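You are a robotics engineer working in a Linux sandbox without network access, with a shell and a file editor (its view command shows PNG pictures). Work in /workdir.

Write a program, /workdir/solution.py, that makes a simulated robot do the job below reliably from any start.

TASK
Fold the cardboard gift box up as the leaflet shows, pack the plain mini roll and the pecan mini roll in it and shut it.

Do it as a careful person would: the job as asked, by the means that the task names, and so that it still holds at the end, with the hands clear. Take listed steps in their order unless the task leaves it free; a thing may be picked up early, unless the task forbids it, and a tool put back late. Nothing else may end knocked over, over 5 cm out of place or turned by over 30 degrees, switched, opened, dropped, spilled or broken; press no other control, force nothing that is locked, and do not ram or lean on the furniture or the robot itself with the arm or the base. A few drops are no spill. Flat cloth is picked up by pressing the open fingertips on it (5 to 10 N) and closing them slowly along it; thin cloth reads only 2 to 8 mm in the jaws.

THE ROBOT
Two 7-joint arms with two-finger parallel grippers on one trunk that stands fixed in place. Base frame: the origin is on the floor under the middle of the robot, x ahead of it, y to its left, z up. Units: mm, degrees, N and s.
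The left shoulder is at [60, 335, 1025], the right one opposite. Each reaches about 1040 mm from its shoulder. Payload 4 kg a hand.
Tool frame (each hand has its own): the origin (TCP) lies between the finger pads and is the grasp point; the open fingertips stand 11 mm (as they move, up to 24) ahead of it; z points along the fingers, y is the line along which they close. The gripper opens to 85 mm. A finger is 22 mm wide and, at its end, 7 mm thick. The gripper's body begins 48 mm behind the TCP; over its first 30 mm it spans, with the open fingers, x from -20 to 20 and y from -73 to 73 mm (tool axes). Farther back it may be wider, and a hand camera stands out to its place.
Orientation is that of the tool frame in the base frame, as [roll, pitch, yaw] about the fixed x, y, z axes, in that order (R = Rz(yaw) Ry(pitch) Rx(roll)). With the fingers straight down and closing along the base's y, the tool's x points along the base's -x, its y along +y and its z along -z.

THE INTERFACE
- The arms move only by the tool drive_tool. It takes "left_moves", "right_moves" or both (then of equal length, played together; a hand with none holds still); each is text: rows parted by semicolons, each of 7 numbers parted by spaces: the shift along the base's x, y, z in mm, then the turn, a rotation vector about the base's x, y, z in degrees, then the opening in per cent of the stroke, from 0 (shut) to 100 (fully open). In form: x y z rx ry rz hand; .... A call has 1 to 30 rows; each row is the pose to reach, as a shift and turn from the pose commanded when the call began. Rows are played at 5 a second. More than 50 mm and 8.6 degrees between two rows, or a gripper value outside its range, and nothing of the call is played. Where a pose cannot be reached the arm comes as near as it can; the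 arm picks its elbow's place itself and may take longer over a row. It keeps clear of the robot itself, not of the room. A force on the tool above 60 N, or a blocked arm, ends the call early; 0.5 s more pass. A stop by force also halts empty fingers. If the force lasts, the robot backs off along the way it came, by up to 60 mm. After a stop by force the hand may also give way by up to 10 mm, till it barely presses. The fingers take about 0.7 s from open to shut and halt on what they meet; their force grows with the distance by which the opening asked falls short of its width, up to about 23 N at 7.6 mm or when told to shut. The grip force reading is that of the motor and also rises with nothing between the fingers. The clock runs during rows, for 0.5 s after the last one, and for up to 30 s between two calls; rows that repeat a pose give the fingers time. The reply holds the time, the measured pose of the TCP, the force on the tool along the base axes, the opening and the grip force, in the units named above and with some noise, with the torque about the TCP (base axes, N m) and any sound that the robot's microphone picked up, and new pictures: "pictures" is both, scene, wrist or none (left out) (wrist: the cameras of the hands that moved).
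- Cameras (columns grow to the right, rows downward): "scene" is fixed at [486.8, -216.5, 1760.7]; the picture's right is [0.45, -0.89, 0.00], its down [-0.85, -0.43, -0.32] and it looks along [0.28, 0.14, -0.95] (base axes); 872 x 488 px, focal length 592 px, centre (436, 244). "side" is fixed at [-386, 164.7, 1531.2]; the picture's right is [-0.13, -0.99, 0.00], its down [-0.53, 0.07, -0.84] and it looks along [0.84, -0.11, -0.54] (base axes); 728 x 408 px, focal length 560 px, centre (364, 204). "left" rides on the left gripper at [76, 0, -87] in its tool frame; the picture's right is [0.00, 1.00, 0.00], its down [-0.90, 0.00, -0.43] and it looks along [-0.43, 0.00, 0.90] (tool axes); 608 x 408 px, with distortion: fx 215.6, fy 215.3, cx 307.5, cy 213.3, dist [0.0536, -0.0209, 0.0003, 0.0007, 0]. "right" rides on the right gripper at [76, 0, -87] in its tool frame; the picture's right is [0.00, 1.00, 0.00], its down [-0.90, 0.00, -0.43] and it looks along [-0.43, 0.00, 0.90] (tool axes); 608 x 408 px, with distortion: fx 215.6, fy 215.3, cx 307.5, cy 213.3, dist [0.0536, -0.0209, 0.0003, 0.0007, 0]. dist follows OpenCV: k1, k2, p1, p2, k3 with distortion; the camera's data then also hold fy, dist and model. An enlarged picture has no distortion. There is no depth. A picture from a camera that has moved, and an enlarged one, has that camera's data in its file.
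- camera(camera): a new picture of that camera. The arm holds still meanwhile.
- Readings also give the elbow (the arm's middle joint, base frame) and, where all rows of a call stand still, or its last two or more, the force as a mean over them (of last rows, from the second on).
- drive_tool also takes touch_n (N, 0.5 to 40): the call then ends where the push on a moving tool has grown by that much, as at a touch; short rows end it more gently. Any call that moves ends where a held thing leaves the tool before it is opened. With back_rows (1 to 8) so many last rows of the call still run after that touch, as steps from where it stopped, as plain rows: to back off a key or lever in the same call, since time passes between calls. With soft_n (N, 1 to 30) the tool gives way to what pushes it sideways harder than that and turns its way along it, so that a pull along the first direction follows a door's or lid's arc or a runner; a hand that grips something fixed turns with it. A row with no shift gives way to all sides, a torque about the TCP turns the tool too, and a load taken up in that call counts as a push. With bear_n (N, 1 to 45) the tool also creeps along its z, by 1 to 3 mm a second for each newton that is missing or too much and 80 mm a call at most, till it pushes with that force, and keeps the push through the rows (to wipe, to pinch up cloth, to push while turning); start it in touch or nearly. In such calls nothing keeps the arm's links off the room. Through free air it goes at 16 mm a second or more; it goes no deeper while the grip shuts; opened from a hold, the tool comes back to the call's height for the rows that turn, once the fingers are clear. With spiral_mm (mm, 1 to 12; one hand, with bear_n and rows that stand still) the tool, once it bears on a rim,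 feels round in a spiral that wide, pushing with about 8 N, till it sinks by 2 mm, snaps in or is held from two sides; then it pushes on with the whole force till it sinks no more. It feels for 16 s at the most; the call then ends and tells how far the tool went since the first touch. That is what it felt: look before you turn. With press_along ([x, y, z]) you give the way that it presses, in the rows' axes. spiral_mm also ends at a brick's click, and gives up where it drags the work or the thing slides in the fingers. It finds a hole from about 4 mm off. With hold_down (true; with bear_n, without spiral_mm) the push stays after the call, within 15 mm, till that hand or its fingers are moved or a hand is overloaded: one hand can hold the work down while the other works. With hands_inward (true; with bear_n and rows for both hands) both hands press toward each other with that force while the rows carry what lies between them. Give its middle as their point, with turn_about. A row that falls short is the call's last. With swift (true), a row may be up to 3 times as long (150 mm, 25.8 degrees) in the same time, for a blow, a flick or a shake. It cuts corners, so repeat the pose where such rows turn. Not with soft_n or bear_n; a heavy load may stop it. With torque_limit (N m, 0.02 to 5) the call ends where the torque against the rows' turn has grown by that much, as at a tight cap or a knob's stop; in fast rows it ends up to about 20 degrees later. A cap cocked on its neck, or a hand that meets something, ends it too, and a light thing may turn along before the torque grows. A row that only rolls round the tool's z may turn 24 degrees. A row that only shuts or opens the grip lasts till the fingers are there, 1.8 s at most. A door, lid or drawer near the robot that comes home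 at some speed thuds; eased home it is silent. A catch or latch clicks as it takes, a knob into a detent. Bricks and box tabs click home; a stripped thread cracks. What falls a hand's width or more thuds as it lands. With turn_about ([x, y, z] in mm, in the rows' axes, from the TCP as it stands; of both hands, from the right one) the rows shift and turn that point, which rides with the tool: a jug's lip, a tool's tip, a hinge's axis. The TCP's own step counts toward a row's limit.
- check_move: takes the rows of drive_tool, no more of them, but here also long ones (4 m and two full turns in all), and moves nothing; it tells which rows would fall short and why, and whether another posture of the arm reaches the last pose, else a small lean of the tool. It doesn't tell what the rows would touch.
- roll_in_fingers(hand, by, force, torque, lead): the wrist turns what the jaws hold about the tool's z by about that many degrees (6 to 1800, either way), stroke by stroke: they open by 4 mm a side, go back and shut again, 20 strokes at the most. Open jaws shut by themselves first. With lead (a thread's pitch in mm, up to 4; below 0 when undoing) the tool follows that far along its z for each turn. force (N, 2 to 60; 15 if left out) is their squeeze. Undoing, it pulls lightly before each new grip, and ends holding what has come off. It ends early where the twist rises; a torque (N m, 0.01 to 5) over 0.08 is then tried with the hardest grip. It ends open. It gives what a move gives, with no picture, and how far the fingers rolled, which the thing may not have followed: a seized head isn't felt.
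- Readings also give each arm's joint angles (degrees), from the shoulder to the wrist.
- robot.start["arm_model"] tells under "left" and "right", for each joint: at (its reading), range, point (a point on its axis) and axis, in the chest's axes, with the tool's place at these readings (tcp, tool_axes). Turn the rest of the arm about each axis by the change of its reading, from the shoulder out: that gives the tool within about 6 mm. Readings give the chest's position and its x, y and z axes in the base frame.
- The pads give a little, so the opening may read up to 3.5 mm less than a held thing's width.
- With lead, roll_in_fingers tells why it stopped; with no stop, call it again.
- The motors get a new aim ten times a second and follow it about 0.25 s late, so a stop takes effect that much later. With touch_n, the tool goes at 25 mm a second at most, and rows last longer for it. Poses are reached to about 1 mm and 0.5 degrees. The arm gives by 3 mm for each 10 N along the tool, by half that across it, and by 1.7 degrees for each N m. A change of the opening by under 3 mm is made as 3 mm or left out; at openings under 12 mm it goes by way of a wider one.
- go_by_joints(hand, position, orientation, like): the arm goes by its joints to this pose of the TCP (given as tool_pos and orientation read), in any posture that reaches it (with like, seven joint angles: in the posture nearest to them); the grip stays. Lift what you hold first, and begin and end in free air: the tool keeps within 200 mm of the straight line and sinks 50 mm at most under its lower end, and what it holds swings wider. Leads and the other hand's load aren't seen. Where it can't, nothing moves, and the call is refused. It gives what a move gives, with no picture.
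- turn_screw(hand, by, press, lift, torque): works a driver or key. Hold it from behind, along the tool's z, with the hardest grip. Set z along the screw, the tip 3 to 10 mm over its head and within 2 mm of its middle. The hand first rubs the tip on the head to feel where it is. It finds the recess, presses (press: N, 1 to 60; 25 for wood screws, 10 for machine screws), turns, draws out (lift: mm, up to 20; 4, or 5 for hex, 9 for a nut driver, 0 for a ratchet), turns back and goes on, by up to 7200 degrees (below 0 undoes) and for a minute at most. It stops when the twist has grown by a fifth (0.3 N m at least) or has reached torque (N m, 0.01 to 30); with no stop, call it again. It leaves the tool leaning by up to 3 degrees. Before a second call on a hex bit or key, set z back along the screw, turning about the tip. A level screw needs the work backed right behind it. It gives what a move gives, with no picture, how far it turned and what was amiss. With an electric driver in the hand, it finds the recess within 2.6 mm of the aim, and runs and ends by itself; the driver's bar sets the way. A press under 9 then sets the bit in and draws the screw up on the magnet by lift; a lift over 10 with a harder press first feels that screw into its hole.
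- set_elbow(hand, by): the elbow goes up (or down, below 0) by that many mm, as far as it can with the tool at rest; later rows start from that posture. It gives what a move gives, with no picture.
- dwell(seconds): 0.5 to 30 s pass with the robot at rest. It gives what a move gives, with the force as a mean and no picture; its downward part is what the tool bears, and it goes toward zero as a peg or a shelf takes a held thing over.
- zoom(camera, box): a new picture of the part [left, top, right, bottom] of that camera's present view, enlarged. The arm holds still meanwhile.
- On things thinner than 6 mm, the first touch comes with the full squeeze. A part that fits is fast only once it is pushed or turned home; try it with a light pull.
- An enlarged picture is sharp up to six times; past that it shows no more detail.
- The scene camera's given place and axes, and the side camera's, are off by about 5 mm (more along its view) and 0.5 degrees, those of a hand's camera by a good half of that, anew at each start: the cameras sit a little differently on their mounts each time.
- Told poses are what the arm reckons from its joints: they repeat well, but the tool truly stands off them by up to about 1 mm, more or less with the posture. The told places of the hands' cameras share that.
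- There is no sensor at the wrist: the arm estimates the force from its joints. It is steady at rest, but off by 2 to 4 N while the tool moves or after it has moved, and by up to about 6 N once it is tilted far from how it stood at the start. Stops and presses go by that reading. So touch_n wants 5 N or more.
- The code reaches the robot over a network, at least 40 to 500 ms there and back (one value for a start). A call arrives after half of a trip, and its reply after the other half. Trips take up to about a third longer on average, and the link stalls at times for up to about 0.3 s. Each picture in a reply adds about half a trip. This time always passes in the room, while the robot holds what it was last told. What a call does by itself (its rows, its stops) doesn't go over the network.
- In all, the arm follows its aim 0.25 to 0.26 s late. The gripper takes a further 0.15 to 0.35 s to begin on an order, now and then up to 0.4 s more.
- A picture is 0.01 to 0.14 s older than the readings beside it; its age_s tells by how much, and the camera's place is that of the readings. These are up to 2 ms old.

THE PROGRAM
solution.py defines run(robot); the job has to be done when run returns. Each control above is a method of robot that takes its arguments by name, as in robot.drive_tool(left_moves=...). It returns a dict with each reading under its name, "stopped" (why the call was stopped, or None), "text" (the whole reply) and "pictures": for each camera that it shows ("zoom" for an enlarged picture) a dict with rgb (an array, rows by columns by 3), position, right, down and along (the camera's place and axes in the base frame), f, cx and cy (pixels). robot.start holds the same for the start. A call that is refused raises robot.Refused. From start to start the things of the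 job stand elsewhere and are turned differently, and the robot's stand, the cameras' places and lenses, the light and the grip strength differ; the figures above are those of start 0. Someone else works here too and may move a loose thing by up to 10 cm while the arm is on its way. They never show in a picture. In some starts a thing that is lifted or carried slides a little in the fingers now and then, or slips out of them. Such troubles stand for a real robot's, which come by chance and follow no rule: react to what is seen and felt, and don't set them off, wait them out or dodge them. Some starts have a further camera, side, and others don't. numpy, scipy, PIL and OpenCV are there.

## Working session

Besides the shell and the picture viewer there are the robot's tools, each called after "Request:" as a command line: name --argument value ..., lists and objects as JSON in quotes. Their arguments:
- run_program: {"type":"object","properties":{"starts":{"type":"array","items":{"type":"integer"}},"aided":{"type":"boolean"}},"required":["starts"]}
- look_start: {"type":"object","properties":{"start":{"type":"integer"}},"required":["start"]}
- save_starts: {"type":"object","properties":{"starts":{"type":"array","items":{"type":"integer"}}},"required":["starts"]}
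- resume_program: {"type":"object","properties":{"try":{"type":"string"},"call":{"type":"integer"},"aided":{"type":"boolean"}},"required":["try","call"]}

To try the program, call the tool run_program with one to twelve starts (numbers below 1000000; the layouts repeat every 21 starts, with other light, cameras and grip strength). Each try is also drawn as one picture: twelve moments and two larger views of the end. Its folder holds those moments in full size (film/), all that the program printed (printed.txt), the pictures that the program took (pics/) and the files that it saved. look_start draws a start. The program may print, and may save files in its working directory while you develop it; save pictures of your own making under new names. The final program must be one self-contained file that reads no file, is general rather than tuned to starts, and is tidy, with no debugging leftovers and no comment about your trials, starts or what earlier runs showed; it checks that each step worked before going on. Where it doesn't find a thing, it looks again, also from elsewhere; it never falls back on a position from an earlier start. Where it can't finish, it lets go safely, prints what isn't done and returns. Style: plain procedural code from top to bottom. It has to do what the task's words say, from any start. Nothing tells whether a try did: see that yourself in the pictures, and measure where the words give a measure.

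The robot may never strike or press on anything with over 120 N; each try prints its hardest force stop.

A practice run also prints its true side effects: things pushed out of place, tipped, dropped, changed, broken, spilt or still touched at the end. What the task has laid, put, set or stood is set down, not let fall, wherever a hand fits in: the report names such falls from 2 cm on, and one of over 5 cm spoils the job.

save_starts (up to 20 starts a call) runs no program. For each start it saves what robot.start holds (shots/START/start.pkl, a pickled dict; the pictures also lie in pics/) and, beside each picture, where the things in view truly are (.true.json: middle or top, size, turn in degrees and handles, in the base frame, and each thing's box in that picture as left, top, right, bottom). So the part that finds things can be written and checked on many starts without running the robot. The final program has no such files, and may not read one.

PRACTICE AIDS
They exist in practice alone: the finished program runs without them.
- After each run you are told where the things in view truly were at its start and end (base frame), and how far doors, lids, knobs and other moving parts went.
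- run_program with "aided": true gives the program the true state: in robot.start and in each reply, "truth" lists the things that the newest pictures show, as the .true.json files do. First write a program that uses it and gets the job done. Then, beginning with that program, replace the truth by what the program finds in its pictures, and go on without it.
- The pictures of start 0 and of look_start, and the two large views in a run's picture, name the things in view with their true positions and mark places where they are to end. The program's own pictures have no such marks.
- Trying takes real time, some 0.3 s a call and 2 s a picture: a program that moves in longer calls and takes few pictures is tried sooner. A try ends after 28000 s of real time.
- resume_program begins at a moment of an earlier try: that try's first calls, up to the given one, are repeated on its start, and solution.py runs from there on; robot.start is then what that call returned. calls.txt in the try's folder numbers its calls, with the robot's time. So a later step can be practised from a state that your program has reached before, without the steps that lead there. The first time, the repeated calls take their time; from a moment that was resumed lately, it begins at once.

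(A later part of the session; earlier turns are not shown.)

```bash
cd /workdir; cat lib/f_ops.py lib/g_rolls.py lib/h_main.py
```

```text
# ---------------------------------------------------------------- folding
# Folded card springs back by about two fifths, so each panel is bent past its place and kept there a while.

def jaws(outer, inner, z):
    """Fingers down, with the faces of their pads at two places along the box and their tips at a height."""
    return aim((0, (outer + inner) / 2, z + tip(inner - outer)), -Z, Y), inner - outer


def placed(pose, strokes):
    return [[(pose @ part, opening) for part, opening in stroke] for stroke in strokes]


def raise_side(side):
    """Lift a side off the table by its edge with one pad, and bend it over."""
    name, s, length, peak = side + " side", SIDES[side], 49.3, 156

    def pad_at(reach, height, opening=70):
        pose = shift(s * (84 + reach), 0, height) @ turn(Y, 3.5 * s) @ aim((0, 0, 0), -Z, s * X)
        return pose @ shift(0, -opening / 2, -tip(opening)), opening

    def pad_on(angle, opening=70, back=0):
        cos, sin = np.cos(np.radians(angle)), np.sin(np.radians(angle))
        radius = length if angle < 90 else length - 11
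        below = np.interp(angle, [30, 60, 80], [4, 8, 11]) if angle < 90 else 0
        return pad_at(radius * cos + 1.5 * sin - 1 + back, 1.5 + radius * sin - 1.5 * cos - below, opening)

    start = fold(name)
    hand, (down, up, upright, over, away) = prepare([[
        [pad_at(length + 7, 6), pad_at(length + 7, -1.5), pad_at(length, -1.5)] if start < 25
        else [pad_at(length + 7, 8), pad_at(length * np.cos(np.radians(start)), length * np.sin(np.radians(start)) - 10)],
        [pad_on(angle) for angle in np.linspace(np.clip(start, 50, 75), 75, 4)],
        [pad_on(angle) for angle in (87, 95, 102)],
        [pad_on(104, opening) for opening in np.linspace(65, 15, 11)]
        + [pad_on(angle, 15) for angle in np.linspace(110, peak, 6)],
        [pad_on(angle, 15) for angle in np.linspace(peak, 100, 4)] + [pad_at(1, length + 8, 15)]]],
        holds([(-45 * s, 0, CARD), (-25 * s, 45, CARD), (-25 * s, -45, CARD)]), 28, [(145 * s, 15), (145 * s, -15)])
    box, anchor = state["box"], measured(OTHER[hand])[:2, 3]
    inward = -s * box[:3, 0]
    for rise in (32, 24) if start < 8 else (24,) if start < 25 else ():
        play(hand, down[:1])
        work(hand, *[pose for pose, _ in down[1:]], step=4)
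        move(hand, *[shift(z=z) @ state["aim"][hand] for z in [0, 0, 0, 0, 0, 2, *range(4, rise, 3)]],
             bear_n=15, press_along=inward.tolist())
        say('bear', hand)
        state["aim"][hand] = shift(*(4 * inward)) @ state["aim"][hand]
    if start >= 25:
        play(hand, down)
    for stroke in (up, upright, over):
        state["box"] = shift(*(measured(OTHER[hand])[:2, 3] - anchor)) @ box
        play(hand, stroke)
        if stroke is not over:
            state["aim"][hand] = measured(hand)
    call("dwell", seconds=5)
    play(hand, away)
    state["folds"].update({name: 87, name.replace("side", "front ear"): -12, name.replace("side", "back ear"): -12})


def fold_ear(side, end):
    """Pinch an ear and turn it in."""
    s, e = SIDES[side], 1 if end == "back" else -1
    crease = np.array([84 * s, 58.2 * e, 0])

    def on_ear(angle, opening=0, outward=0):
        return turn(Z * s * e, angle, crease) @ pinch_at(crease + (outward * s, 36 * e, 33), X), opening

    hand, (close, over, back) = prepare([[
        [on_ear(0, *step) for step in np.linspace((56, 14), (12, 1), 7)] + [on_ear(0, 12)],
        [on_ear(angle) for angle in np.linspace(0, 150, 20)],
        [on_ear(angle) for angle in np.linspace(150, 88, 9)] + [on_ear(88, 24)] * 3]],
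        holds([(0, -130 * e, CARD), (-30 * s, -20 * e, CARD)]), 20, [(0, -130 * e)])
    play(hand, close)
    pinch(hand, "the ear")
    play(hand, over)
    call("dwell", seconds=4)
    play(hand, back)
    state["folds"]["%s %s ear" % (side, end)] = 88


# The two long strips: the way they lie, and how far their last crease and their edge are from the base.
STRIPS = {"front wall": (np.eye(4), 55.6, 101.9), "back wall": (HALF_TURN, 162.1, 204.3)}
STRIP_FOOT = np.array([0, -61.6, CARD / 2])


def start_strip(wall):
    """Take the tray by its other end and tip it, so that the table bends a strip up far enough to get under it."""
    side, _, length = STRIPS[wall]
    places = (-48, 48) if wall == "front wall" else (0, -35, 35)
    ways = [placed(side, [[(pinch_at((x, 58, 22), Y), 34)],
                          [(turn(X, angle, STRIP_FOOT * [1, 1, 0]) @ pinch_at((x, 58, 22), Y), 0)
                           for angle in np.linspace(0, 50, 10)]]) for x in places]
    ground = [tuple(carry(side, (x, -55 - length, 0))[:2]) for x in (-40, 40)]
    hand, (down, tipping) = prepare(ways, ground=ground)
    play(hand, down)
    pinch(hand, "the tray")
    play(hand, tipping)
    call("dwell", seconds=4)
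    play(hand, tipping[::-1] + down * 3)
    state["folds"][wall] = 20


def stand_up(wall, depth):
    """Strokes that push a strip upright with one pad and pinch it, so far below its edge."""
    side, _, length = STRIPS[wall]

    def behind_edge(angle, back=0, opening=42):
        y, z = -60.6 - back - length * np.cos(np.radians(angle)), length * np.sin(np.radians(angle))
        pose, opening = jaws(y, y + opening, z - np.interp(angle, (20, 40, 70, 89), (15, 22, 22, 15)))
        return turn(X, np.interp(angle, (20, 70), (30, 0)), np.array([0, y, z])) @ pose, opening

    start = fold(wall)
    return placed(side, [
        [behind_edge(start, 28, 64)] + [behind_edge(angle, 0, opening) for angle, opening in np.linspace((start, 60), (89, 42), 12)],
        [jaws(-63.1, -63.1 + gap, length - below) for gap, below in np.linspace((38, 16), (15, 24), 4)]
        + [jaws(-63.1, -48.1, length - below) for below in np.linspace(24, depth, 4)]
        + [(jaws(-61.6, -61.6, length - depth)[0], 15)]])


def crease_end(wall, low, tilt):
    """Stand a strip up, pinch its last panel and bend that in by swinging the strip out under it."""
    side, radius, length = STRIPS[wall]
    hinge = STRIP_FOOT + radius * Z

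    def pinched(angle, lean, opening=0):
        way = carry(turn(X, 90 - angle, STRIP_FOOT), hinge) - hinge
        return shift(*way) @ turn(X, -lean, hinge) @ jaws(-61.6, -61.6, length - 28)[0], opening

    way = stand_up(wall, 28) + placed(side, [
        [pinched(*step) for step in np.linspace((90, 0), (low, tilt), 14)],
        [pinched(*step) for step in np.linspace((low, tilt), (44, tilt - 20), 5)] + [pinched(44, tilt - 20, 48)] * 3
        + [(pinched(44, tilt - 20)[0] @ shift(z=-34), 48)]])
    points = [(0, 48, CARD), (0, 55, CARD)] if wall == "front wall" else [(x, -22, CARD) for x in (0, -40, 40)]
    hand, (up, close, over, back) = prepare([placed(shift(x), way) for x in (-25, 25)], holds(points), 28)
    play(hand, up, close)
    pinch(hand, "the " + wall)
    play(hand, over)
    call("dwell", seconds=4)
    play(hand, back)
    state["folds"].update({wall: 44, "inner wall" if wall == "front wall" else "flap": tilt + 24})


def lock_front():
    """Roll the inner wall over the ears between the jaws, and press on the wall's top till its tabs click home."""
    def on_face(front, top, inner, radius, outer=None):
        folds = {"front wall": front, "wall top": top, "inner wall": inner}
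        point = carry(panel_pose("inner wall", folds), (0, -117.2 - radius, 0))
        face = point[1] + 1 - 3.5 * (1 + np.clip((180 - front - top - inner) / 20, -1, 1))
        return jaws(face - 48 if outer is None else outer, face, point[2])

    start = fold("front wall")
    way = [[on_face(start - 14, 0, 44, 33)] + [on_face(front, 3, 50, 33) for front in np.linspace(start, 90, 6)],
           [on_face(90, *step) for step in np.linspace((5, 60, 33), (11, 95, 36), 5)],
           [on_face(90, *step) for step in np.linspace((12, 103, 37, -72), (13, 135, 42, -63), 7)],
           [jaws(-63, -63 + gap, z) for gap, z in np.linspace((24, 17), (14, 15), 4)] + [(jaws(-57, -57, 15)[0], 0)] * 4]
    rolled = {"front wall": 90, "wall top": 86, "inner wall": 94}
    tops = [run for run in holds([(x, -56, 55) for x in (-55, 55)], rolled) if abs(run[0][1, 1]) > 0.8]
    hand, way, (top,) = prepare([placed(shift(x), way) for x in (40, -40)], holds([(0, 48, CARD), (0, 55, CARD)]), 30,
                                then=[(tops, -1)])
    play(hand, *way)
    state["folds"].update(rolled)
    withdraw(OTHER[hand])
    clamp, clicks = state["aim"][hand], state["clicks"]
    grip(hand, 13)
    press_on(OTHER[hand], top, 28)
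    say('press', OTHER[hand], hand)
    for _ in range(4):
        move(hand, shift(z=6) @ clamp)
        pinch(hand, "the front wall")
        move(hand, shift(z=-20) @ clamp, step=1.3, may_stop=True)
        call("dwell", seconds=2)
        say('shut', OTHER[hand], hand)
        move(hand, measured(hand))
        grip(hand, 13)
        say('loose', OTHER[hand], hand)
        if state["clicks"] >= clicks + 2:
            break
    grip(hand, 30)


def fold_wing(side):
    """One hand stands the lid up and clamps it while the other pushes a wing in."""
    s = SIDES[side]

    def pushing(angle, lean, clear=0):
        cos, sin = np.cos(np.radians(angle)), np.sin(np.radians(angle))
        normal, pose = np.array([s * sin, cos, 0]), turn(Y, s * lean) @ aim((0, 0, 0), -Z, Y)
        clear += CARD / 2 + abs(normal @ pose[:3, :2]) @ (PAD / 2, 7)
        radius = np.interp(angle, (0, 90, 170), (38, 31, 28))
        point = np.array([79.5 * s, 61.7, 120]) + radius * np.array([s * cos, -sin, 0]) + clear * normal
        return shift(*point) @ pose @ shift(z=-tip(0))

    pushes = [[pose @ roll for pose in [pushing(0, lean, 14)] + [pushing(angle, lean) for angle in np.linspace(0, 168, 14)]]
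              for lean in (30, 45) for roll in (np.eye(4), HALF_TURN)]
    way = stand_up("back wall", 60)
    clamp = way[-1][-1][0]
    leaning = [turn(X, -angle, STRIP_FOOT * [1, -1, 1]) @ clamp for angle in np.linspace(0, 34, 6)]
    way.append([(pose, 0) for pose in leaning] + [(leaning[-1], 44)] * 3 + [(leaning[-1] @ shift(z=-72), 44)])
    hand, (up, close, back), push = prepare([way], holds([(x, -22, CARD) for x in (0, 40 * s)]), 24, then=[(pushes, 1)])
    play(hand, up, close)
    pinch(hand, "the lid")
    nudge(hand, -2 * Z)
    state["folds"]["back wall"] = 90
    withdraw(OTHER[hand])
    travel(OTHER[hand], state["box"] @ hover(push[0]), 0)
    state["busy"].add(OTHER[hand])
    work(OTHER[hand], *push[:7]); say('mid', OTHER[hand], hand)
    work(OTHER[hand], *push[7:])
    call("dwell", seconds=5); say('peak', OTHER[hand], hand)
    work(OTHER[hand], *push[:6:-1])
    state["folds"][side + " wing"] = 92
    withdraw(OTHER[hand])
    play(hand, back)
    state["folds"]["back wall"] = 44


def shut_lid():
    """With the jaws astride the lid's edge, push the lid over, tuck its flap in and press it home."""
    def on_card(panel, radius, back, slope, flap=0):
        pose = panel_pose(panel, {"back wall": back, "lid": 180 - back - slope, "flap": flap})
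        return carry(pose, (0, PANELS[panel][1][1] + radius, 0))

    def behind(back, slope, lean, opening, off=0):
        angle = np.radians(min(slope, 90 + lean))
        point = on_card("lid", 113, back, slope) + (0, off + 15 * np.cos(angle), -15 * np.sin(angle))
        return turn(X, -lean, point) @ jaws(point[1] - opening, point[1], point[2])[0], opening

    def on_flap(back, slope, flap, opening):
        _, y, z = on_card("flap", 26, back, slope, flap)
        return jaws(y, y + opening, z)

    def on_lid(back, slope, front, lean=0):
        hinge = on_card("lid", 0, back, slope)
        point = np.array([0, front + 64, hinge[2] + (hinge[1] - front - 64) * np.tan(np.radians(slope))])
        return turn(X, -lean, point) @ jaws(front, *point[1:])[0], 64

    start, bent = fold("back wall"), fold("lid")
    way = [[behind(start, 180 - start - bent, 20, 66, 24)]
           + [behind(*step, 20, 62) for step in np.linspace((start, 180 - start - bent), (86, 84), 9)],
           [behind(*step, 62) for step in np.linspace((88, 78, 20), (90, 48, 24), 6)] + [behind(90, 48, 24, 38)] * 3,
           [behind(90, *step, 38) for step in np.linspace((47, 18), (42, 0), 4)],
           [on_flap(*step) for step in np.linspace((88, 39, 62, 42), (85, 34, 72, 64), 6)],
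           [on_flap(*step, 64) for step in np.linspace((83, 32, 76), (83, 23, 109), 9)],
           [on_lid(*step) for step in np.linspace((83, 21, -41.5), (85, 15, -45), 3)],
           [on_lid(*step) for step in np.linspace((85, 12, -50, 0), (90, -2.3, -60, 7), 6)]]
    corners = [[shift(x * s, -63, 52) @ turn(X, 22) @ turn(Y, s * aside) @ aim((-7 * s, -3, tip(0)), -Z, X) @ roll]
               for s in (-1, 1) for x in (40, 50) for aside in (30, 42) for roll in (np.eye(4), HALF_TURN)]
    hand, way = prepare([placed(shift(x), way) for x in (30, -30)], corners, 24)
    unloaded = force(hand)
    for stroke in way:
        for first in range(0, len(stroke), 3):
            play(hand, stroke[first:first + 3]); say('   holder', OTHER[hand])
            if np.linalg.norm(force(hand) - unloaded) > 26:
                raise Trouble("the lid sticks")
    state["folds"].update({"back wall": 90, "lid": 90, "flap": 90})
    call("dwell", seconds=4); say('held', hand)
    nudge(hand, 15 * Z); say('up', hand)
    call('dwell', seconds=5); say('later', hand)


# ---------------------------------------------------------------- packing

def roll_grasp(grasp, opening):
    """The hand's pose on a roll, leaning across it and along it, as deep as the lower finger allows at an opening."""
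    cross, along, spin = grasp
    short = max(-9, ((opening / 2 + 7) * abs(np.sin(np.radians(cross))) - 18.5) / np.cos(np.radians(cross)))
    return (turn(X, cross) @ shift(-along / 8, 0, short + PAD / 2 * abs(np.sin(np.radians(along))))
            @ turn(Y, along) @ aim((0, 0, tip(opening)), -Z, Y) @ turn(Z, spin))


def way_in(grasp):
    """The opening with which the fingers come down on a roll, and the way (roll frame) from which they come."""
    return np.interp(abs(grasp[0]), (10, 30), (58, 50)), turn(X, grasp[0])[:3, 2]


def best_grasp(name, roll, crosses, alongs):
    """The cost, the hand and the grasp with which a roll is best picked up."""
    blocks = [block for block in obstacles() if block is not state["blocks"].get(name)]
    grasps = list(itertools.product(crosses, alongs, (0, 180)))
    runs = np.array([[shift(*(way_in(grasp)[1] * far)) @ roll_grasp(grasp, 37) for far in (0, 50)] for grasp in grasps])
    costs = np.array([strain(hand, roll @ runs, 50, blocks, reach=731) for hand in HANDS])
    side, k = np.unravel_index(np.argmin(costs + abs(np.array(grasps)) @ (1 / 8, 1 / 30, 0)), costs.shape)
    return costs[side, k], HANDS[side], grasps[k]


def squeeze(hand):
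    """The grip force, as a mean of a few readings."""
    return np.mean([call("dwell", seconds=0.5)[hand + "_grip_force"] for _ in range(3)])


def pick_up(name, roll, hand, grasp):
    """Take a roll no harder than it takes to hold it, and raise it a little. Tells where the hand took it."""
    wide, way = way_in(grasp)
    before = shift(*(way * 50)) @ roll_grasp(grasp, wide)
    park(OTHER[hand])
    travel(hand, shift(z=25) @ roll @ before, wide)
    state["busy"].add(hand)
    roll = check_roll(name, roll, hand)
    move(hand, roll @ before)
    move(hand, roll @ roll_grasp(grasp, wide), step=12)
    for last in (37.2, 36.2, 35.2, 34.2):
        for opening in last + np.array([6.6, 3.3, 0]):
            move(hand, *[roll @ roll_grasp(grasp, opening)] * 3, opening=opening)
        q = squeeze(hand)
        print('   grip %.1f'%opening, width(hand), q, force(hand))
        if q > 1.3:
            break
    nudge(hand, 10 * Z, step=4)
    q = squeeze(hand); print('   lifted', q)
    if q < 0.7:
        grip(hand, wide)
        raise Trouble("the fingers did not get the %s roll" % name)
    del state["blocks"][name]
    state["loads"][hand] = np.linalg.inv(roll_grasp(grasp, 37))
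    return roll @ roll_grasp(grasp, 37)


def set_down(name, hand, pose, loose, opening, way):
    """Lower a roll to where the hand is to leave it, and draw the fingers off."""
    q = squeeze(hand); print('   carried', q)
    if q < 0.6:
        del state["loads"][hand]
        raise Trouble("the %s roll slipped out" % name)
    move(hand, shift(z=8) @ pose, step=20)
    move(hand, pose, step=4)
    print('   down', width(hand), force(hand))
    move(hand, *[loose] * 3, opening=opening)
    del state["loads"][hand]
    nudge(hand, 55 * way, step=15)


def bring_nearer(name, roll):
    """Move a roll that is too far off to be taken from above to a nearer place on the table."""
    cost, hand, grasp = best_grasp(name, roll, np.arange(-42.5, 43, 2.5), range(-45, 46, 5))
    held, (wide, way_out) = roll_grasp(grasp, 37), way_in(grasp)
    if cost >= IMPOSSIBLE:
        raise Trouble("the %s roll is out of reach" % name)
    places = np.mgrid[-300:301:30, -300:301:30, -40:41:20].reshape(3, -1).T
    goals = shift(z=19) @ flat_pose(*(places + (*roll[:2, 3], yaw_of(roll))).T)
    room = np.minimum(look_up("free", carry(goals, ROLL_CORE)), look_up("inside", carry(goals, ROLL_CORE))).min(-1)
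    costs = np.linalg.norm(places / (200, 200, 60), axis=1) + shortfall((room - 30) / 40)
    blocks = [block for block in obstacles() if block is not state["blocks"].get(name)]
    best = (IMPOSSIBLE, None)
    for k in np.argsort(costs):
        if costs[k] > best[0] - 0.3:
            break
        way = np.array(between(roll, goals[k], 25)) @ shift(z=10)
        cost = costs[k] + strain(hand, np.r_[way[len(way) // 2:], [goals[k]]] @ held, 50, blocks, reach=731)
        cost += shortfall((min(block_gap(carry(way, ROLL_CORE), block, 21) for block in blocks) - 10) / 20)
        if cost < best[0]:
            later, _, again = best_grasp(name, goals[k], [0], (-15, 0, 15))
            best = min(best, (cost + later + abs(again[1]) / 30, goals[k]), key=lambda entry: entry[0])
    if best[1] is None:
        raise Trouble("there is no nearer place for the %s roll" % name)
    print('NEARER', hand, roll[:2,3], yaw_of(roll), '->', best[0], best[1][:2,3], yaw_of(best[1]), grasp)
    pick_up(name, roll, hand, grasp)
    pose = best[1] @ held
    move(hand, shift(z=max(10, (state["aim"][hand] - pose)[2, 3])) @ pose, step=14, swing=4)
    set_down(name, hand, pose, best[1] @ roll_grasp(grasp, 46), 46, best[1][:3, :3] @ way_out)
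    note_roll(name, best[1])


def pack_roll(name):
    """Lay a roll in the carton: at the back or, if the other one lies there, at the front."""
    for _ in range(3):
        roll = find_roll(name)
        if name in state["packed"]:
            return
        cost, hand, grasp = best_grasp(name, roll, (0, -10, 10), range(-30, 31, 15))
        if cost < 4:
            break
        bring_nearer(name, roll)
    else:
        raise Trouble("the %s roll does not come within reach" % name)
    print('DIRECT', hand, cost, grasp)
    place = -18 if any(other[1, 3] > 5 for other in state["packed"].values()) else 35
    ways = [[[(shift(0, y, z) @ turn(Z, spin) @ roll_grasp(grasp, 37), 42)
              for y, z in ((-25, 95), (place, 95), (place, CARD + 20))]] for spin in (0, 180)]
    (before, over, down), = [[pose for pose, _ in stroke] for stroke in arrange(ways, hands=[hand])["way"]]
    origin = pick_up(name, roll, hand, grasp)
    try:
        nudge(hand, 58 * Z, step=15)
        travel(hand, state["box"] @ before)
        glance(hand)
    except Trouble:
        travel(hand, shift(z=68) @ origin)
        set_down(name, hand, origin, origin, 50, Z)
        raise
    work(hand, over, step=20)
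    set_down(name, hand, *[state["box"] @ down] * 2, 43, Z)


# ---------------------------------------------------------------- the job

def steps_left():
    """What the carton, as it was last seen, still needs, in the leaflet's order: words, a function, its arguments."""
    steps = [(fold(side + " side") > 70, "raise the %s side" % side, raise_side, side) for side in SIDES]
    steps += [(fold("%s %s ear" % (side, end)) > 65, "turn in the %s %s ear" % (side, end), fold_ear, side, end)
              for end in ("front", "back") for side in SIDES]
    steps += [(fold("front wall") > 12, "raise the front wall", start_strip, "front wall"),
              (fold("inner wall") > 30, "bend the inner wall", crease_end, "front wall", 20, 20),
              (locked(state["folds"]), "lock the front wall", lock_front),
              (fold("back wall") > 12, "raise the back wall", start_strip, "back wall")]
    steps += [(fold(side + " wing") > 70, "fold in the %s wing" % side, fold_wing, side) for side in SIDES]
    steps += [(fold("flap") > 40, "fold in the flap", crease_end, "back wall", 22, 35)]
    steps += [(name in state["packed"], "pack the %s roll" % name, pack_roll, name) for name in BANDS]
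    steps += [(min(map(fold, LID)) > 72 and fold("back wall") + fold("lid") > 168, "shut the lid", shut_lid)]
    return [step for done, *step in steps if not done]


def back_off():
    """After a step has gone wrong, open the fingers where they stand and draw them back."""
    for hand in sorted(state["busy"], key=lambda hand: hand == state["holder"]):
        state["aim"][hand] = measured(hand)
        with suppress(Trouble):
            if hand != state["holder"]:
                grip(hand, min(STROKE, width(hand) + 12))
            state["loads"].pop(hand, None)
            nudge(hand, -30 * state["aim"][hand][:3, 2], step=10)


def begin(robot):
    state.clear()
    state.update(robot=robot, reply=dict(robot.start), clicks=0, busy=set(), holder=None, loads={},
                 lenses={}, whites={}, blocks=dict(MAST), folds={}, packed={})
    state["aim"] = {hand: measured(hand) for hand in HANDS}
    state["opening"] = {hand: min(STROKE, width(hand)) for hand in HANDS}


def fold_and_pack():
    """Take the first step that is still needed and look at what came of it, until none is left."""
    attempts = Counter()
    while steps_left():
        words, step, *arguments = steps_left()[0]
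        attempts[words] += 1
        if attempts[words] > 4:
            raise Trouble("the hands cannot " + words)
        try:
            step(*arguments)
        except Trouble as trouble:
            print("Could not %s: %s." % (words, trouble))
            back_off()
        inspect()


def run(robot):
    begin(robot)
    try:
        survey()
        fold_and_pack()
    except (Trouble, robot.Refused) as trouble:
        print("Giving up: %s. Not done: %s." % (trouble, "; ".join(step[0] for step in steps_left())))
        with suppress(robot.Refused):
            back_off()
    with suppress(Trouble, robot.Refused):
        let_go()
```

```bash
cd /workdir; cat lib/x_dev.py rec.py mk.sh lg.sh all.sh sum.sh ed.py
```

```text
# ---------------------------------------------------------------- development aids
import builtins
np.set_printoptions(precision=1, suppress=True, linewidth=200)
LOG = open('log.txt', 'w')
def print(*a): builtins.print(*a, file=LOG, flush=True)
SHORT = {'left side':'LS','right side':'RS','left front ear':'LFE','right front ear':'RFE','left back ear':'LBE','right back ear':'RBE','front wall':'FW','wall top':'WT','inner wall':'IW','back wall':'BW','lid':'LID','flap':'FL','left wing':'LW','right wing':'RW'}
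def truth():
    return {t['name'].replace('cardboard gift box','').replace('lid ','').strip():t for t in state['reply'].get('truth') or []}
def tfolds():
    return {n:t['now'] for n,t in truth().items() if 'now' in t}
def tbox():
    T=truth(); M={'':(0,0),'back wall':(0,61.7),'front wall':(0,-61.6),'left side':(-84,0),'right side':(84,0)}
    A=[m for n,m in M.items() if n in T]; B=[T[n]['pivot' if n else 'centre'][:2] for n in M if n in T]
    A=np.array(A,float);B=np.array(B,float);A0=A-A.mean(0);B0=B-B.mean(0)
    a=np.degrees(np.arctan2((A0[:,0]*B0[:,1]-A0[:,1]*B0[:,0]).sum(),(A0*B0).sum())) if len(A)>2 else T['']['yaw']
    c=B.mean(0)-turn(Z,a)[:2,:2]@A.mean(0)
    return flat_pose(c[0],c[1],a)
def cheat():
    state['box']=tbox(); state['folds'].update(tfolds())
def say(tag,*hands):
    r=state['reply']; B=state['box']; T=truth(); out=[tag,'#%d'%state['calls']]
    for h in hands:
        m=measured(h)
        out.append('| %s%s e%s F%s w%.1f'%(h[0],carry(np.linalg.inv(B),m[:3,3]).round(),B[:3,:3].T@(m-state['aim'][h])[:3,3],B[:3,:3].T@force(h),width(h)))
    if '' in T:
        t=T['']; out.append('| box%s y%d t%d'%(carry(np.linalg.inv(B),t['centre']).round(),(t['yaw']-yaw_of(B)+180)%360-180,t['tilt']))
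    seen=state.setdefault('said',{})
    for n,a in tfolds().items():
        if abs(a-seen.get(n,0))>1.2: out.append('%s=%.0f'%(SHORT[n],a)); seen[n]=a
    print(*out)
_call=call
def call(control,**kw):
    r=_call(control,**kw); state['calls']+=1
    for l in r['text'].split('\n'):
        if l.startswith('heard') or 'out of reach' in l: print('   ',l[:200])
    if 'would meet' in r['text']:
        A,B=[balls(h,measured(h),width(h)) for h in HANDS]; D=np.linalg.norm(A[:,None]-B,axis=2)-RADII[:,None]-RADII
        print('    MEET',[(int(D.flat[k]),*map(int,np.unravel_index(k,D.shape))) for k in np.argsort(D,axis=None)[:4]],[round(posture(h,measured(h))[1][2]-r[h+'_elbow'][2]) for h in HANDS])
    if r.get('stopped'): print('    STOP',r['stopped'][:100])
    return r
_begin=begin
def begin(robot,calls=0):
    _begin(robot); state['calls']=calls; state['record']=True; state['tag']='start'
    state['opening']={h:min(85,width(h)) if width(h)>3.5 else 0 for h in HANDS}
def shot(*cams):
    for c in cams: call('camera',camera=c)

import pickle
_as_view=as_view
def as_view(picture,camera):
    v=_as_view(picture,camera)
    if state.get('record'):
        r={k:x for k,x in state['reply'].items() if k not in('pictures','truth','text')}
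        p={**picture,'rgb':cv2.imencode('.png',picture['rgb'])[1]}
        pickle.dump(dict(picture=p,camera=camera,reply=r,truth=truth(),box=state.get('box'),folds=dict(state['folds']),tag=state.get('tag'),lenses=dict(state['lenses']),loads=dict(state['loads'])),open('v%04d_%s.pkl'%(state['calls'],camera),'wb'))
    return v

def off(box):
    if '' not in truth(): return None
    t=tbox(); return np.r_[carry(np.linalg.inv(t),box[:3,3])[:2],wrapped(yaw_of(box)-yaw_of(t))]
def rolloff(name,r):
    t=truth().get(name+' mini roll')
    if not t: return None
    T=shift(z=t['centre'][2]-740)@flat_pose(*t['centre'][:2],t['yaw']); return np.r_[carry(np.linalg.inv(T),r[:3,3]),(yaw_of(r)-t['yaw']+90)%180-90,t['tilt']]
def tagged(name,after):
    f=globals()[name]
    def g(*a):
        state['tag']=name; r=f(*a); after(r,*a); return r
    globals()[name]=g
def keep():
    pickle.dump({k:v for k,v in state.items() if k not in('robot','reply')},open('s%04d.pkl'%state['calls'],'wb'))
def seen(r):
    tf=tfolds()
    print('SEEN #%d'%state['calls'],place_of(state['box']).round(),off(state['box']),' '.join('%s %.0f/%.0f'%(SHORT[n],fold(n),tf.get(n,-99)) for n in SHORT if abs(fold(n)-tf.get(n,fold(n)))>4 or abs(fold(n)-state.setdefault('shown',{}).get(n,0))>6),
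          *[(n,place_of(p).round()) for n,p in state['packed'].items()]); state['shown']=dict(state['folds']); keep()
    if steps_left(): print('==',steps_left()[0][0])
tagged('inspect',seen); tagged('survey',seen)
tagged('calibrate',lambda r:print('CAL',r,state['lenses']))
tagged('glance',lambda r,h:print('  glance',h[0],off(state['box'])))
tagged('find_roll',lambda r,n:print('  find',n,place_of(r).round(),r[2,3],rolloff(n,r)))
tagged('check_roll',lambda r,n,*a:print('  check',n,rolloff(n,r)))
_agreement=agreement
def agreement(*a):
    r=_agreement(*a)
    if r<.88: print('  agreement %.2f'%r,a[0]['camera'])
    return r
def resume(robot,run,calls):
    """carry on from a saved state of an earlier try"""
    begin(robot,calls); aim_,op=state['aim'],state['opening']
    state.update(pickle.load(open('/workdir/runs/%s/s%04d.pkl'%(run,calls),'rb'))); state.update(aim=aim_,opening=op)
"""Offline access to recorded views."""
import glob,pickle,os,sys,time
os.chdir('/tmp')
exec(''.join(open(f).read() for f in sorted(glob.glob('/workdir/lib/[a-w]_*.py'))))
_dev=open('/workdir/lib/x_dev.py').read()
exec(_dev[_dev.index('SHORT ='):_dev.index('def cheat')])
np.set_printoptions(precision=1, suppress=True, linewidth=200)
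def say(*a): pass
def records(run):
    for f in sorted(glob.glob('/workdir/runs/%s/v*.pkl'%run)):
        d=pickle.load(open(f,'rb')); d['name']=f.split('/')[-1][1:-4]; yield d
def view_of(d):
    state['reply']={**d['reply'],'truth':list(d['truth'].values())}; state['loads']={h:(p if p.shape==(4,4) else aim(p[1],np.cross(p[2]-p[0],Y),Y)) for h,p in d.get('loads',{}).items()}
    return as_view({**d['picture'],'rgb':cv2.imdecode(d['picture']['rgb'],1)},d['camera'])
def reset():
    state.clear(); state.update(blocks={},folds={},lenses={},loads={},whites={},packed={},holder=None,busy=set())
def off(box,true):
    return np.r_[carry(np.linalg.inv(true),box[:3,3])[:2],wrapped(yaw_of(box)-yaw_of(true))]
def draw(view,box,folds,scale=1):
    im=np.clip(view['rgb'][...,::-1],0,255).astype(np.uint8).copy(); im[view['clear']<.99]//=3
    for h in hulls(view,box,folds): cv2.polylines(im,[np.rint(h*16).astype(np.int32)],True,(0,0,255),1,cv2.LINE_AA,4)
    return cv2.resize(im,None,fx=scale,fy=scale,interpolation=cv2.INTER_AREA)
def sheet(ims,n=3,name='/tmp/sheet.png'):
    ims=[cv2.resize(i,ims[0].shape[1::-1]) for i in ims]
    while len(ims)%n: ims.append(ims[0]*0)
    cv2.imwrite(name,np.vstack([np.hstack(ims[i:i+n]) for i in range(0,len(ims),n)]))
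def setup0(R):
    reset()
    ok=map_room([view_of(d) for d in R if d['tag']=='parked'][:-1])
    C=[d for d in R if d['tag']=='calib']; S=[d for d in R if d['tag']=='parked' and d['camera']=='scene'][0]
    box,_,_,e=fit_carton([view_of(d) for d in C+[S]],state['box'],{},{},cameras=('left','right','scene'))
    state['lenses']=e; state['box']=box; print('room',ok,off(box,C[0]['box']),e)
def true_of(*ds):
    state['reply']={'truth':[t for d in ds for t in d['truth'].values()]}
    return tbox(),tfolds()

def load(run,k=0):
    f=sorted(glob.glob('/workdir/runs/%s/s[0-9]*.pkl'%run))[k]; state.clear(); state.update(pickle.load(open(f,'rb')))
def at(run,calls):
    """state saved last before this call"""
    f=[f for f in sorted(glob.glob('/workdir/runs/%s/s[0-9]*.pkl'%run)) if int(f[-8:-4])<calls][-1]; state.clear(); state.update(pickle.load(open(f,'rb')))
    R=[pickle.load(open(f,'rb')) for f in sorted(glob.glob('/workdir/runs/%s/v*.pkl'%run)) if calls-25<=int(f.split('/')[-1][1:5])<=calls]
    state['box']=R[-1]['box']; state['folds']=dict(R[-1]['folds']); return R
def fs(f): return ' '.join('%s %.0f'%(SHORT[n],f.get(n,0)) for n in SHORT if n in LID or 'wall' in n)
#!/bin/bash
# usage: mk.sh [main.py] : development build
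cd /workdir; cat lib/[a-w]_*.py lib/x_dev.py $1 > solution.py; python -m pyflakes solution.py 2>/dev/null | grep -v redefinition; python -c "import solution"
#!/bin/bash
# lg.sh run 'from-regex' lines 'hide'
awk "/$2/{f=1} f" /workdir/runs/$1/log.txt | grep -Ev "${4:-^XX}" | head -${3:-40} | cut -c1-200
#!/bin/bash
# dry run of solution.py on layouts; compact summary
cd /workdir; L=${@:-$(seq 0 20)}; cp solution.py /tmp/sol_all.py
echo $L | tr ' ' '\n' | SOL=/tmp/sol_all.py OMP_NUM_THREADS=1 OPENBLAS_NUM_THREADS=1 xargs -P2 -I{} sh -c 'nice python fake.py {} > /tmp/f{}.txt 2>&1'
./sum.sh $L
#!/bin/bash
for n in ${@:-$(seq 0 20)}; do echo "$n slides $(grep -c 'slide$' /tmp/f$n.txt) worst $(grep ^PLAN /tmp/f$n.txt | grep -v slide | cut -d' ' -f2 | sort -n | tail -1) $(tail -1 /tmp/f$n.txt | cut -d' ' -f3- | cut -c1-100) $(grep -E 'Could|Giving' /tmp/f$n.txt | cut -c1-100 | uniq | head -3 | tr '\n' ' ')"; done
def edit(path,*pairs):
    s=open(path).read()
    for a,b in pairs:
        assert a in s,(path,a)
        s=s.replace(a,b)
    open(path,'w').write(s)
def cut(path,a,b,new):
    s=open(path).read(); i=s.index(a); j=s.index(b,i) if b else len(s)
    open(path,'w').write(s[:i]+new+s[j:])
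```

```bash
cd /workdir; ./lg.sh 087_start30 'pack the plain' 60; cat fake.py | head -150
```

```text
== pack the plain roll
  find plain [ 694. -736.  148.] 767.0 [-0.5 -2.1  0.   0.   0. ]
DIRECT right 0.0 (0, 15, 0)
PLAN 2.2 [2.2 0. ] right [650.   0.] 90 slide
  glance l [-1.  -0.4 -0.3]
SEEN #553 [650.  -2.  90.] [-0.7 -0.5  0.2] 
== pack the plain roll
PLAN 0.0 [0. 0.] right [650.  -2.] 90 
  check plain [-0.7 -1.6  0.   0.   0. ]
    STOP stopped in row 3 (right hand): the held thing left the tool; the commanded pose is now the measured 
   grip 37.2 37.6 0.4666666666666666 [ 0.1 -0.4  0.7]
   grip 36.2 34.8 1.5 [0.7 0.9 2.7]
    STOP stopped in row 3 (right hand): the held thing left the tool; the commanded pose is now the measured 
   lifted 1.633333333333333
  glance r [-0.2 -0.6 -0.3]
   carried 0.03333333333333333
Could not pack the plain roll: the plain roll slipped out.
SEEN #595 [650.  -2.  90.] [-0.6 -0.2  0.2] 
== pack the plain roll
  find plain [ 666. -713.  144.] 767.0 [ 0.2 -1.1  0.  -0.5  0. ]
DIRECT right 0.0 (0, 15, 0)
PLAN 0.0 [0. 0.] right [650.  -2.] 90 
  check plain [-0.4 -0.3  0.   3.   0. ]
   grip 37.2 37.6 0.7000000000000001 [-0.2  1.4  0.8]
   grip 36.2 36.8 0.7666666666666666 [1.1 0.9 1.4]
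   grip 35.2 34.0 1.8 [ 2.5 -0.1  0.6]
   lifted 2.1666666666666665
  glance r [ 0.3 -0.3 -0.2]
   carried 1.8333333333333333
    STOP stopped in row 2 (right hand): the held thing left the tool; the commanded pose is now the measured 
   down 34.4 [0.5 0.4 3.4]
SEEN #648 [650.   0.  90.] [ 1.4 -0.1 -0.1]  ('plain', array([-1., 37.,  1.]))
== pack the pecan roll
  find pecan [ 554. -649.  148.] 767.0 [ 0.1 -1.1  0.  -0.5  0. ]
DIRECT right 0.0 (0, 0, 0)
PLAN 2.2 [2.2 0. ] right [600.   0.] 90 slide
  glance l [-0.4  0.   0.1]
SEEN #682 [600.  -1.  90.] [-1.  -0.1  0.2] BW 31/32 ('plain', array([-1., 37., -0.]))
== pack the pecan roll
PLAN 0.0 [0. 0.] right [600.  -1.] 90 
  check pecan [-1.7 -1.1  0.  -1.   0. ]
   grip 37.2 36.8 3.033333333333333 [ 0.3 -0.7  2.6]
   lifted 2.3666666666666667
  glance r [ 0.6 -0.1 -0.3]
   carried 2.4
   down 36.8 [1.8 0.2 2. ]
SEEN #718 [601.  -1.  90.] [-0.8 -0.1  0. ]  ('plain', array([-2., 37.,  0.])) ('pecan', array([  2., -18.,  -1.]))
== shut the lid
PLAN 2.5 [2.4 0.  0. ] right [600.   0.] 150 slide
  glance l [-0.9 -0.4 -0.1]
SEEN #735 [600.   1. 150.] [ 0.6 -2.  -0.1]  ('plain', array([-1., 37., -0.])) ('pecan', array([ -0., -18.,  -1.]))
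== shut the lid
PLAN 0.0 [0. 0. 0.] right [600.   1.] 150 
  glance l [ 0.2 -0.4  0.2]
  glance r [ 1.  -2.2  0.1]
stroke #750 | r[-30. 161. 115.] e[-0.3  0.6  0.1] F[-0.8 -0.8  1.5] w61.9 | box[-2.  2.  1.] y0 t0
   holder #750 | l[ 59. -73.  67.] e[-1.4 -1.2 12.5] F[ 4.4 -3.  19.4] w0.0 | box[-2.  2.  1.] y0 t0
stroke #751 | r[-30. 111. 157.] e[-0.2  0.2 -0.3] F[-0.7  1.4  2.5] w61.9 | box[-2.  2.  1.] y0 t0 LID=3 BW=61
   holder #751 | l[ 59. -73.  67.] e[-1.5 -1.2 12.5] F[ 3.9 -3.  18.9] w0.0 | box[-2.  2.  1.] y0 t0
stroke #752 | r[-30.  53. 174.] e[-0.2  0.3 -0.4] F[-0.8  0.6  1.4] w61.9 | box[-2.  2.  1.] y0 t0 LID=5 RBE=89 LBE=89 BW=82
import sys,pickle,runpy,time,numpy as np,os
from scipy.spatial.transform import Rotation as Rot
class Fake:
    class Refused(Exception): pass
    def __init__(s,n):
        s.start=pickle.load(open(f'/workdir/shots/{n}/start.pkl','rb')); s.r={k:v for k,v in s.start.items() if k!='pictures'}; s.n=0; s.t=0
        s.r['text']=''; s.r['stopped']=None
        import glob,json
        T={t['name']:t for f in glob.glob(f'/workdir/shots/{n}/pics/*.true.json') for t in (lambda d:d if isinstance(d,list) else d.get('things',d))(json.load(open(f)))}
        s.rolls={k:T[k+' mini roll'] for k in('plain','pecan')}
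        for h in ('left','right'): s.r[h+'_elbow']=[0,0,3000]
    def drive_tool(s,**kw):
        s.n+=1
        for h in ('left','right'):
            if h+'_moves' in kw:
                R=np.array([[float(x) for x in r.split()] for r in kw[h+'_moves'].split(';')]); assert len(R)<=30
                A=np.vstack([np.zeros(7),R]); assert np.linalg.norm(np.diff(A[:,:3],axis=0),axis=1).max()<50
                Q=Rot.from_rotvec(A[:,3:6],degrees=True); assert np.degrees((Q[1:]*Q[:-1].inv()).magnitude()).max()<8.6
                assert 0<=R[:,6].min() and R[:,6].max()<=100
                s.r[h+'_tool_pos']=list(s.r[h+'_tool_pos']+R[-1,:3]); s.r[h+'_orientation']=list((Q[-1]*Rot.from_euler('xyz',s.r[h+'_orientation'],degrees=True)).as_euler('xyz',degrees=True))
                s.r[h+'_grip_width']=max(3,R[-1,6]*.85); k=len(R); s.r[h+'_grip_force']=3
        follow(s)
        s.t+=k*.2+.8; s.r['time']=s.t
        return dict(s.r)
    def dwell(s,seconds): s.t+=seconds; return dict(s.r)
    def camera(s,camera): return {'text':'','stopped':None,'pictures':{camera:render(s,camera)}}
    def set_elbow(s,**kw): return dict(s.r)
LAY={0:(560.8,26.2,11.6),1:(534,-49,59.2),2:(637,271,52.1),3:(614,179,-163.4),4:(583,-18,-170.3),5:(642,236,158.4),6:(546,-10,-107.1),7:(532,-80,37.2),8:(606,230,-175.5),9:(453,-201,-27.8),10:(529,321,42.2),11:(402,-216,151.4),12:(559,88,93),13:(612,59,28.8),14:(439,-251,37.6),15:(645,218,-157),16:(577.8,218.5,-132.1),17:(582,95,68.8),18:(488,153,57.6),19:(697,270,47.4),20:(571,162,12.1)}

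import cv2
def follow(s):
    for h,p in G['state']['loads'].items():
        m=G['shift'](*s.r[h+'_tool_pos']); m[:3,:3]=Rot.from_euler('xyz',s.r[h+'_orientation'],degrees=True).as_matrix()
        s.R[s.held]=m@p
def render(s,c):
    S=G['state']; carry=G['carry']; p={k:v for k,v in s.start['pictures'][c].items() if k not in('dist','fy')}
    if c in('left','right'):
        m=G['measured'](c); p['position']=carry(m,(76,0,-87)); p['right'],p['down'],p['along']=np.array([[0,1,0],[-.902,0,-.431],[-.431,0,.902]])@m[:3,:3].T
    A=np.array([p['right'],p['down'],p['along']]); im=np.zeros_like(p['rgb']); im[:]=(90,60,40); T=np.array([72,90,104.])
    def col(a,b,l=1): return tuple(np.clip(T*l*np.exp([a,0,b]),0,255))
    def poly(P,colour):
        L=(P-p['position'])@A.T; out=[]
        for a,b in zip(L,np.roll(L,-1,0)):
            if a[2]>20: out.append(a)
            if (a[2]>20)!=(b[2]>20): out.append(a+(b-a)*(20-a[2])/(b[2]-a[2]))
        if len(out)>2:
            L=np.array(out); cv2.fillConvexPoly(im,cv2.convexHull(np.rint((p['f']*L[:,:2]/L[:,2:]+(p['cx'],p['cy']))*16).astype(np.int32)),colour,8,4)
    poly(s.table,col(0,0)); Lf=carry(s.leaflet,G['LEAFLET']); poly(Lf[[0,1,4,3]],col(.22,-.25,1.6)); poly(Lf[[1,2,5,4]],col(.22,-.25,1.6))
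    poly(carry(s.board,[(-160,-35,0),(160,-35,0),(160,35,0),(-160,35,0)]),col(.45,-.7,.9))
    for n in G['PANELS']:
        for z in(0,3): poly(carry(S['box'] if S['lenses'] else s.box,G['outline'](n,S['folds'],z)),col(.27,-.42,1.6))
    for n,p_ in S['packed'].items(): s.R[n]=S['box']@p_
    for n,R in s.R.items():
        for a in np.radians(np.arange(0,360,15)):
            if R[:3,:3]@(0,np.cos(a+.13),np.sin(a+.13))@(p['position']-R[:3,3])>0:
                for x0,x1,cc in((-62,62,col(.64,-1)),(-15,15,col(.25,-.29,1.8) if n=='plain' else col(0,-.62,.8))):
                    poly(carry(R,[(x,21*np.cos(b),19*np.sin(b)) for x,b in((x0,a),(x1,a),(x1,a+.27),(x0,a+.27))]),cc)
    return {**p,'rgb':im}
if __name__=='__main__':
    os.chdir('/tmp')
    for n in map(int,sys.argv[1:]):
        G={}; exec(compile(open(os.environ.get('SOL','/workdir/solution.py')).read(),'solution.py','exec'),G)
        G['say']=G['keep']=lambda *a:None; G['print']=print; G['truth']=lambda:{}
        r=Fake(n); t=time.time(); G['as_view']=G.get('_as_view',G['as_view']); S=G['state']
        G['begin'](r); G['map_room']([G['as_view'](p,c) for c,p in r.start['pictures'].items()])
        r.box=G['flat_pose'](*LAY[n]); r.leaflet=G['flat_pose'](*S['leaflet']); r.table=np.c_[cv2.boxPoints(cv2.minAreaRect(G['MAP'][S['inside']>0][:,:2].astype(np.float32))),[740]*4]
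        r.R={k:G['shift'](z=27)@G['flat_pose'](*q['centre'][:2],q['yaw']) for k,q in r.rolls.items()}
        r.board=r.R['plain']@G['shift'](z=-19); r.board[:2,3]=(r.R['plain']+r.R['pecan'])[:2,3]/2
        pu=G['pick_up']
        def pick_up(n,*a): r.held=n; return pu(n,*a)
        G['pick_up']=pick_up; G['run'](r)
        print('start',n,'calls',r.n,'sim',round(r.t),'cpu %.1f'%(time.time()-t))
```

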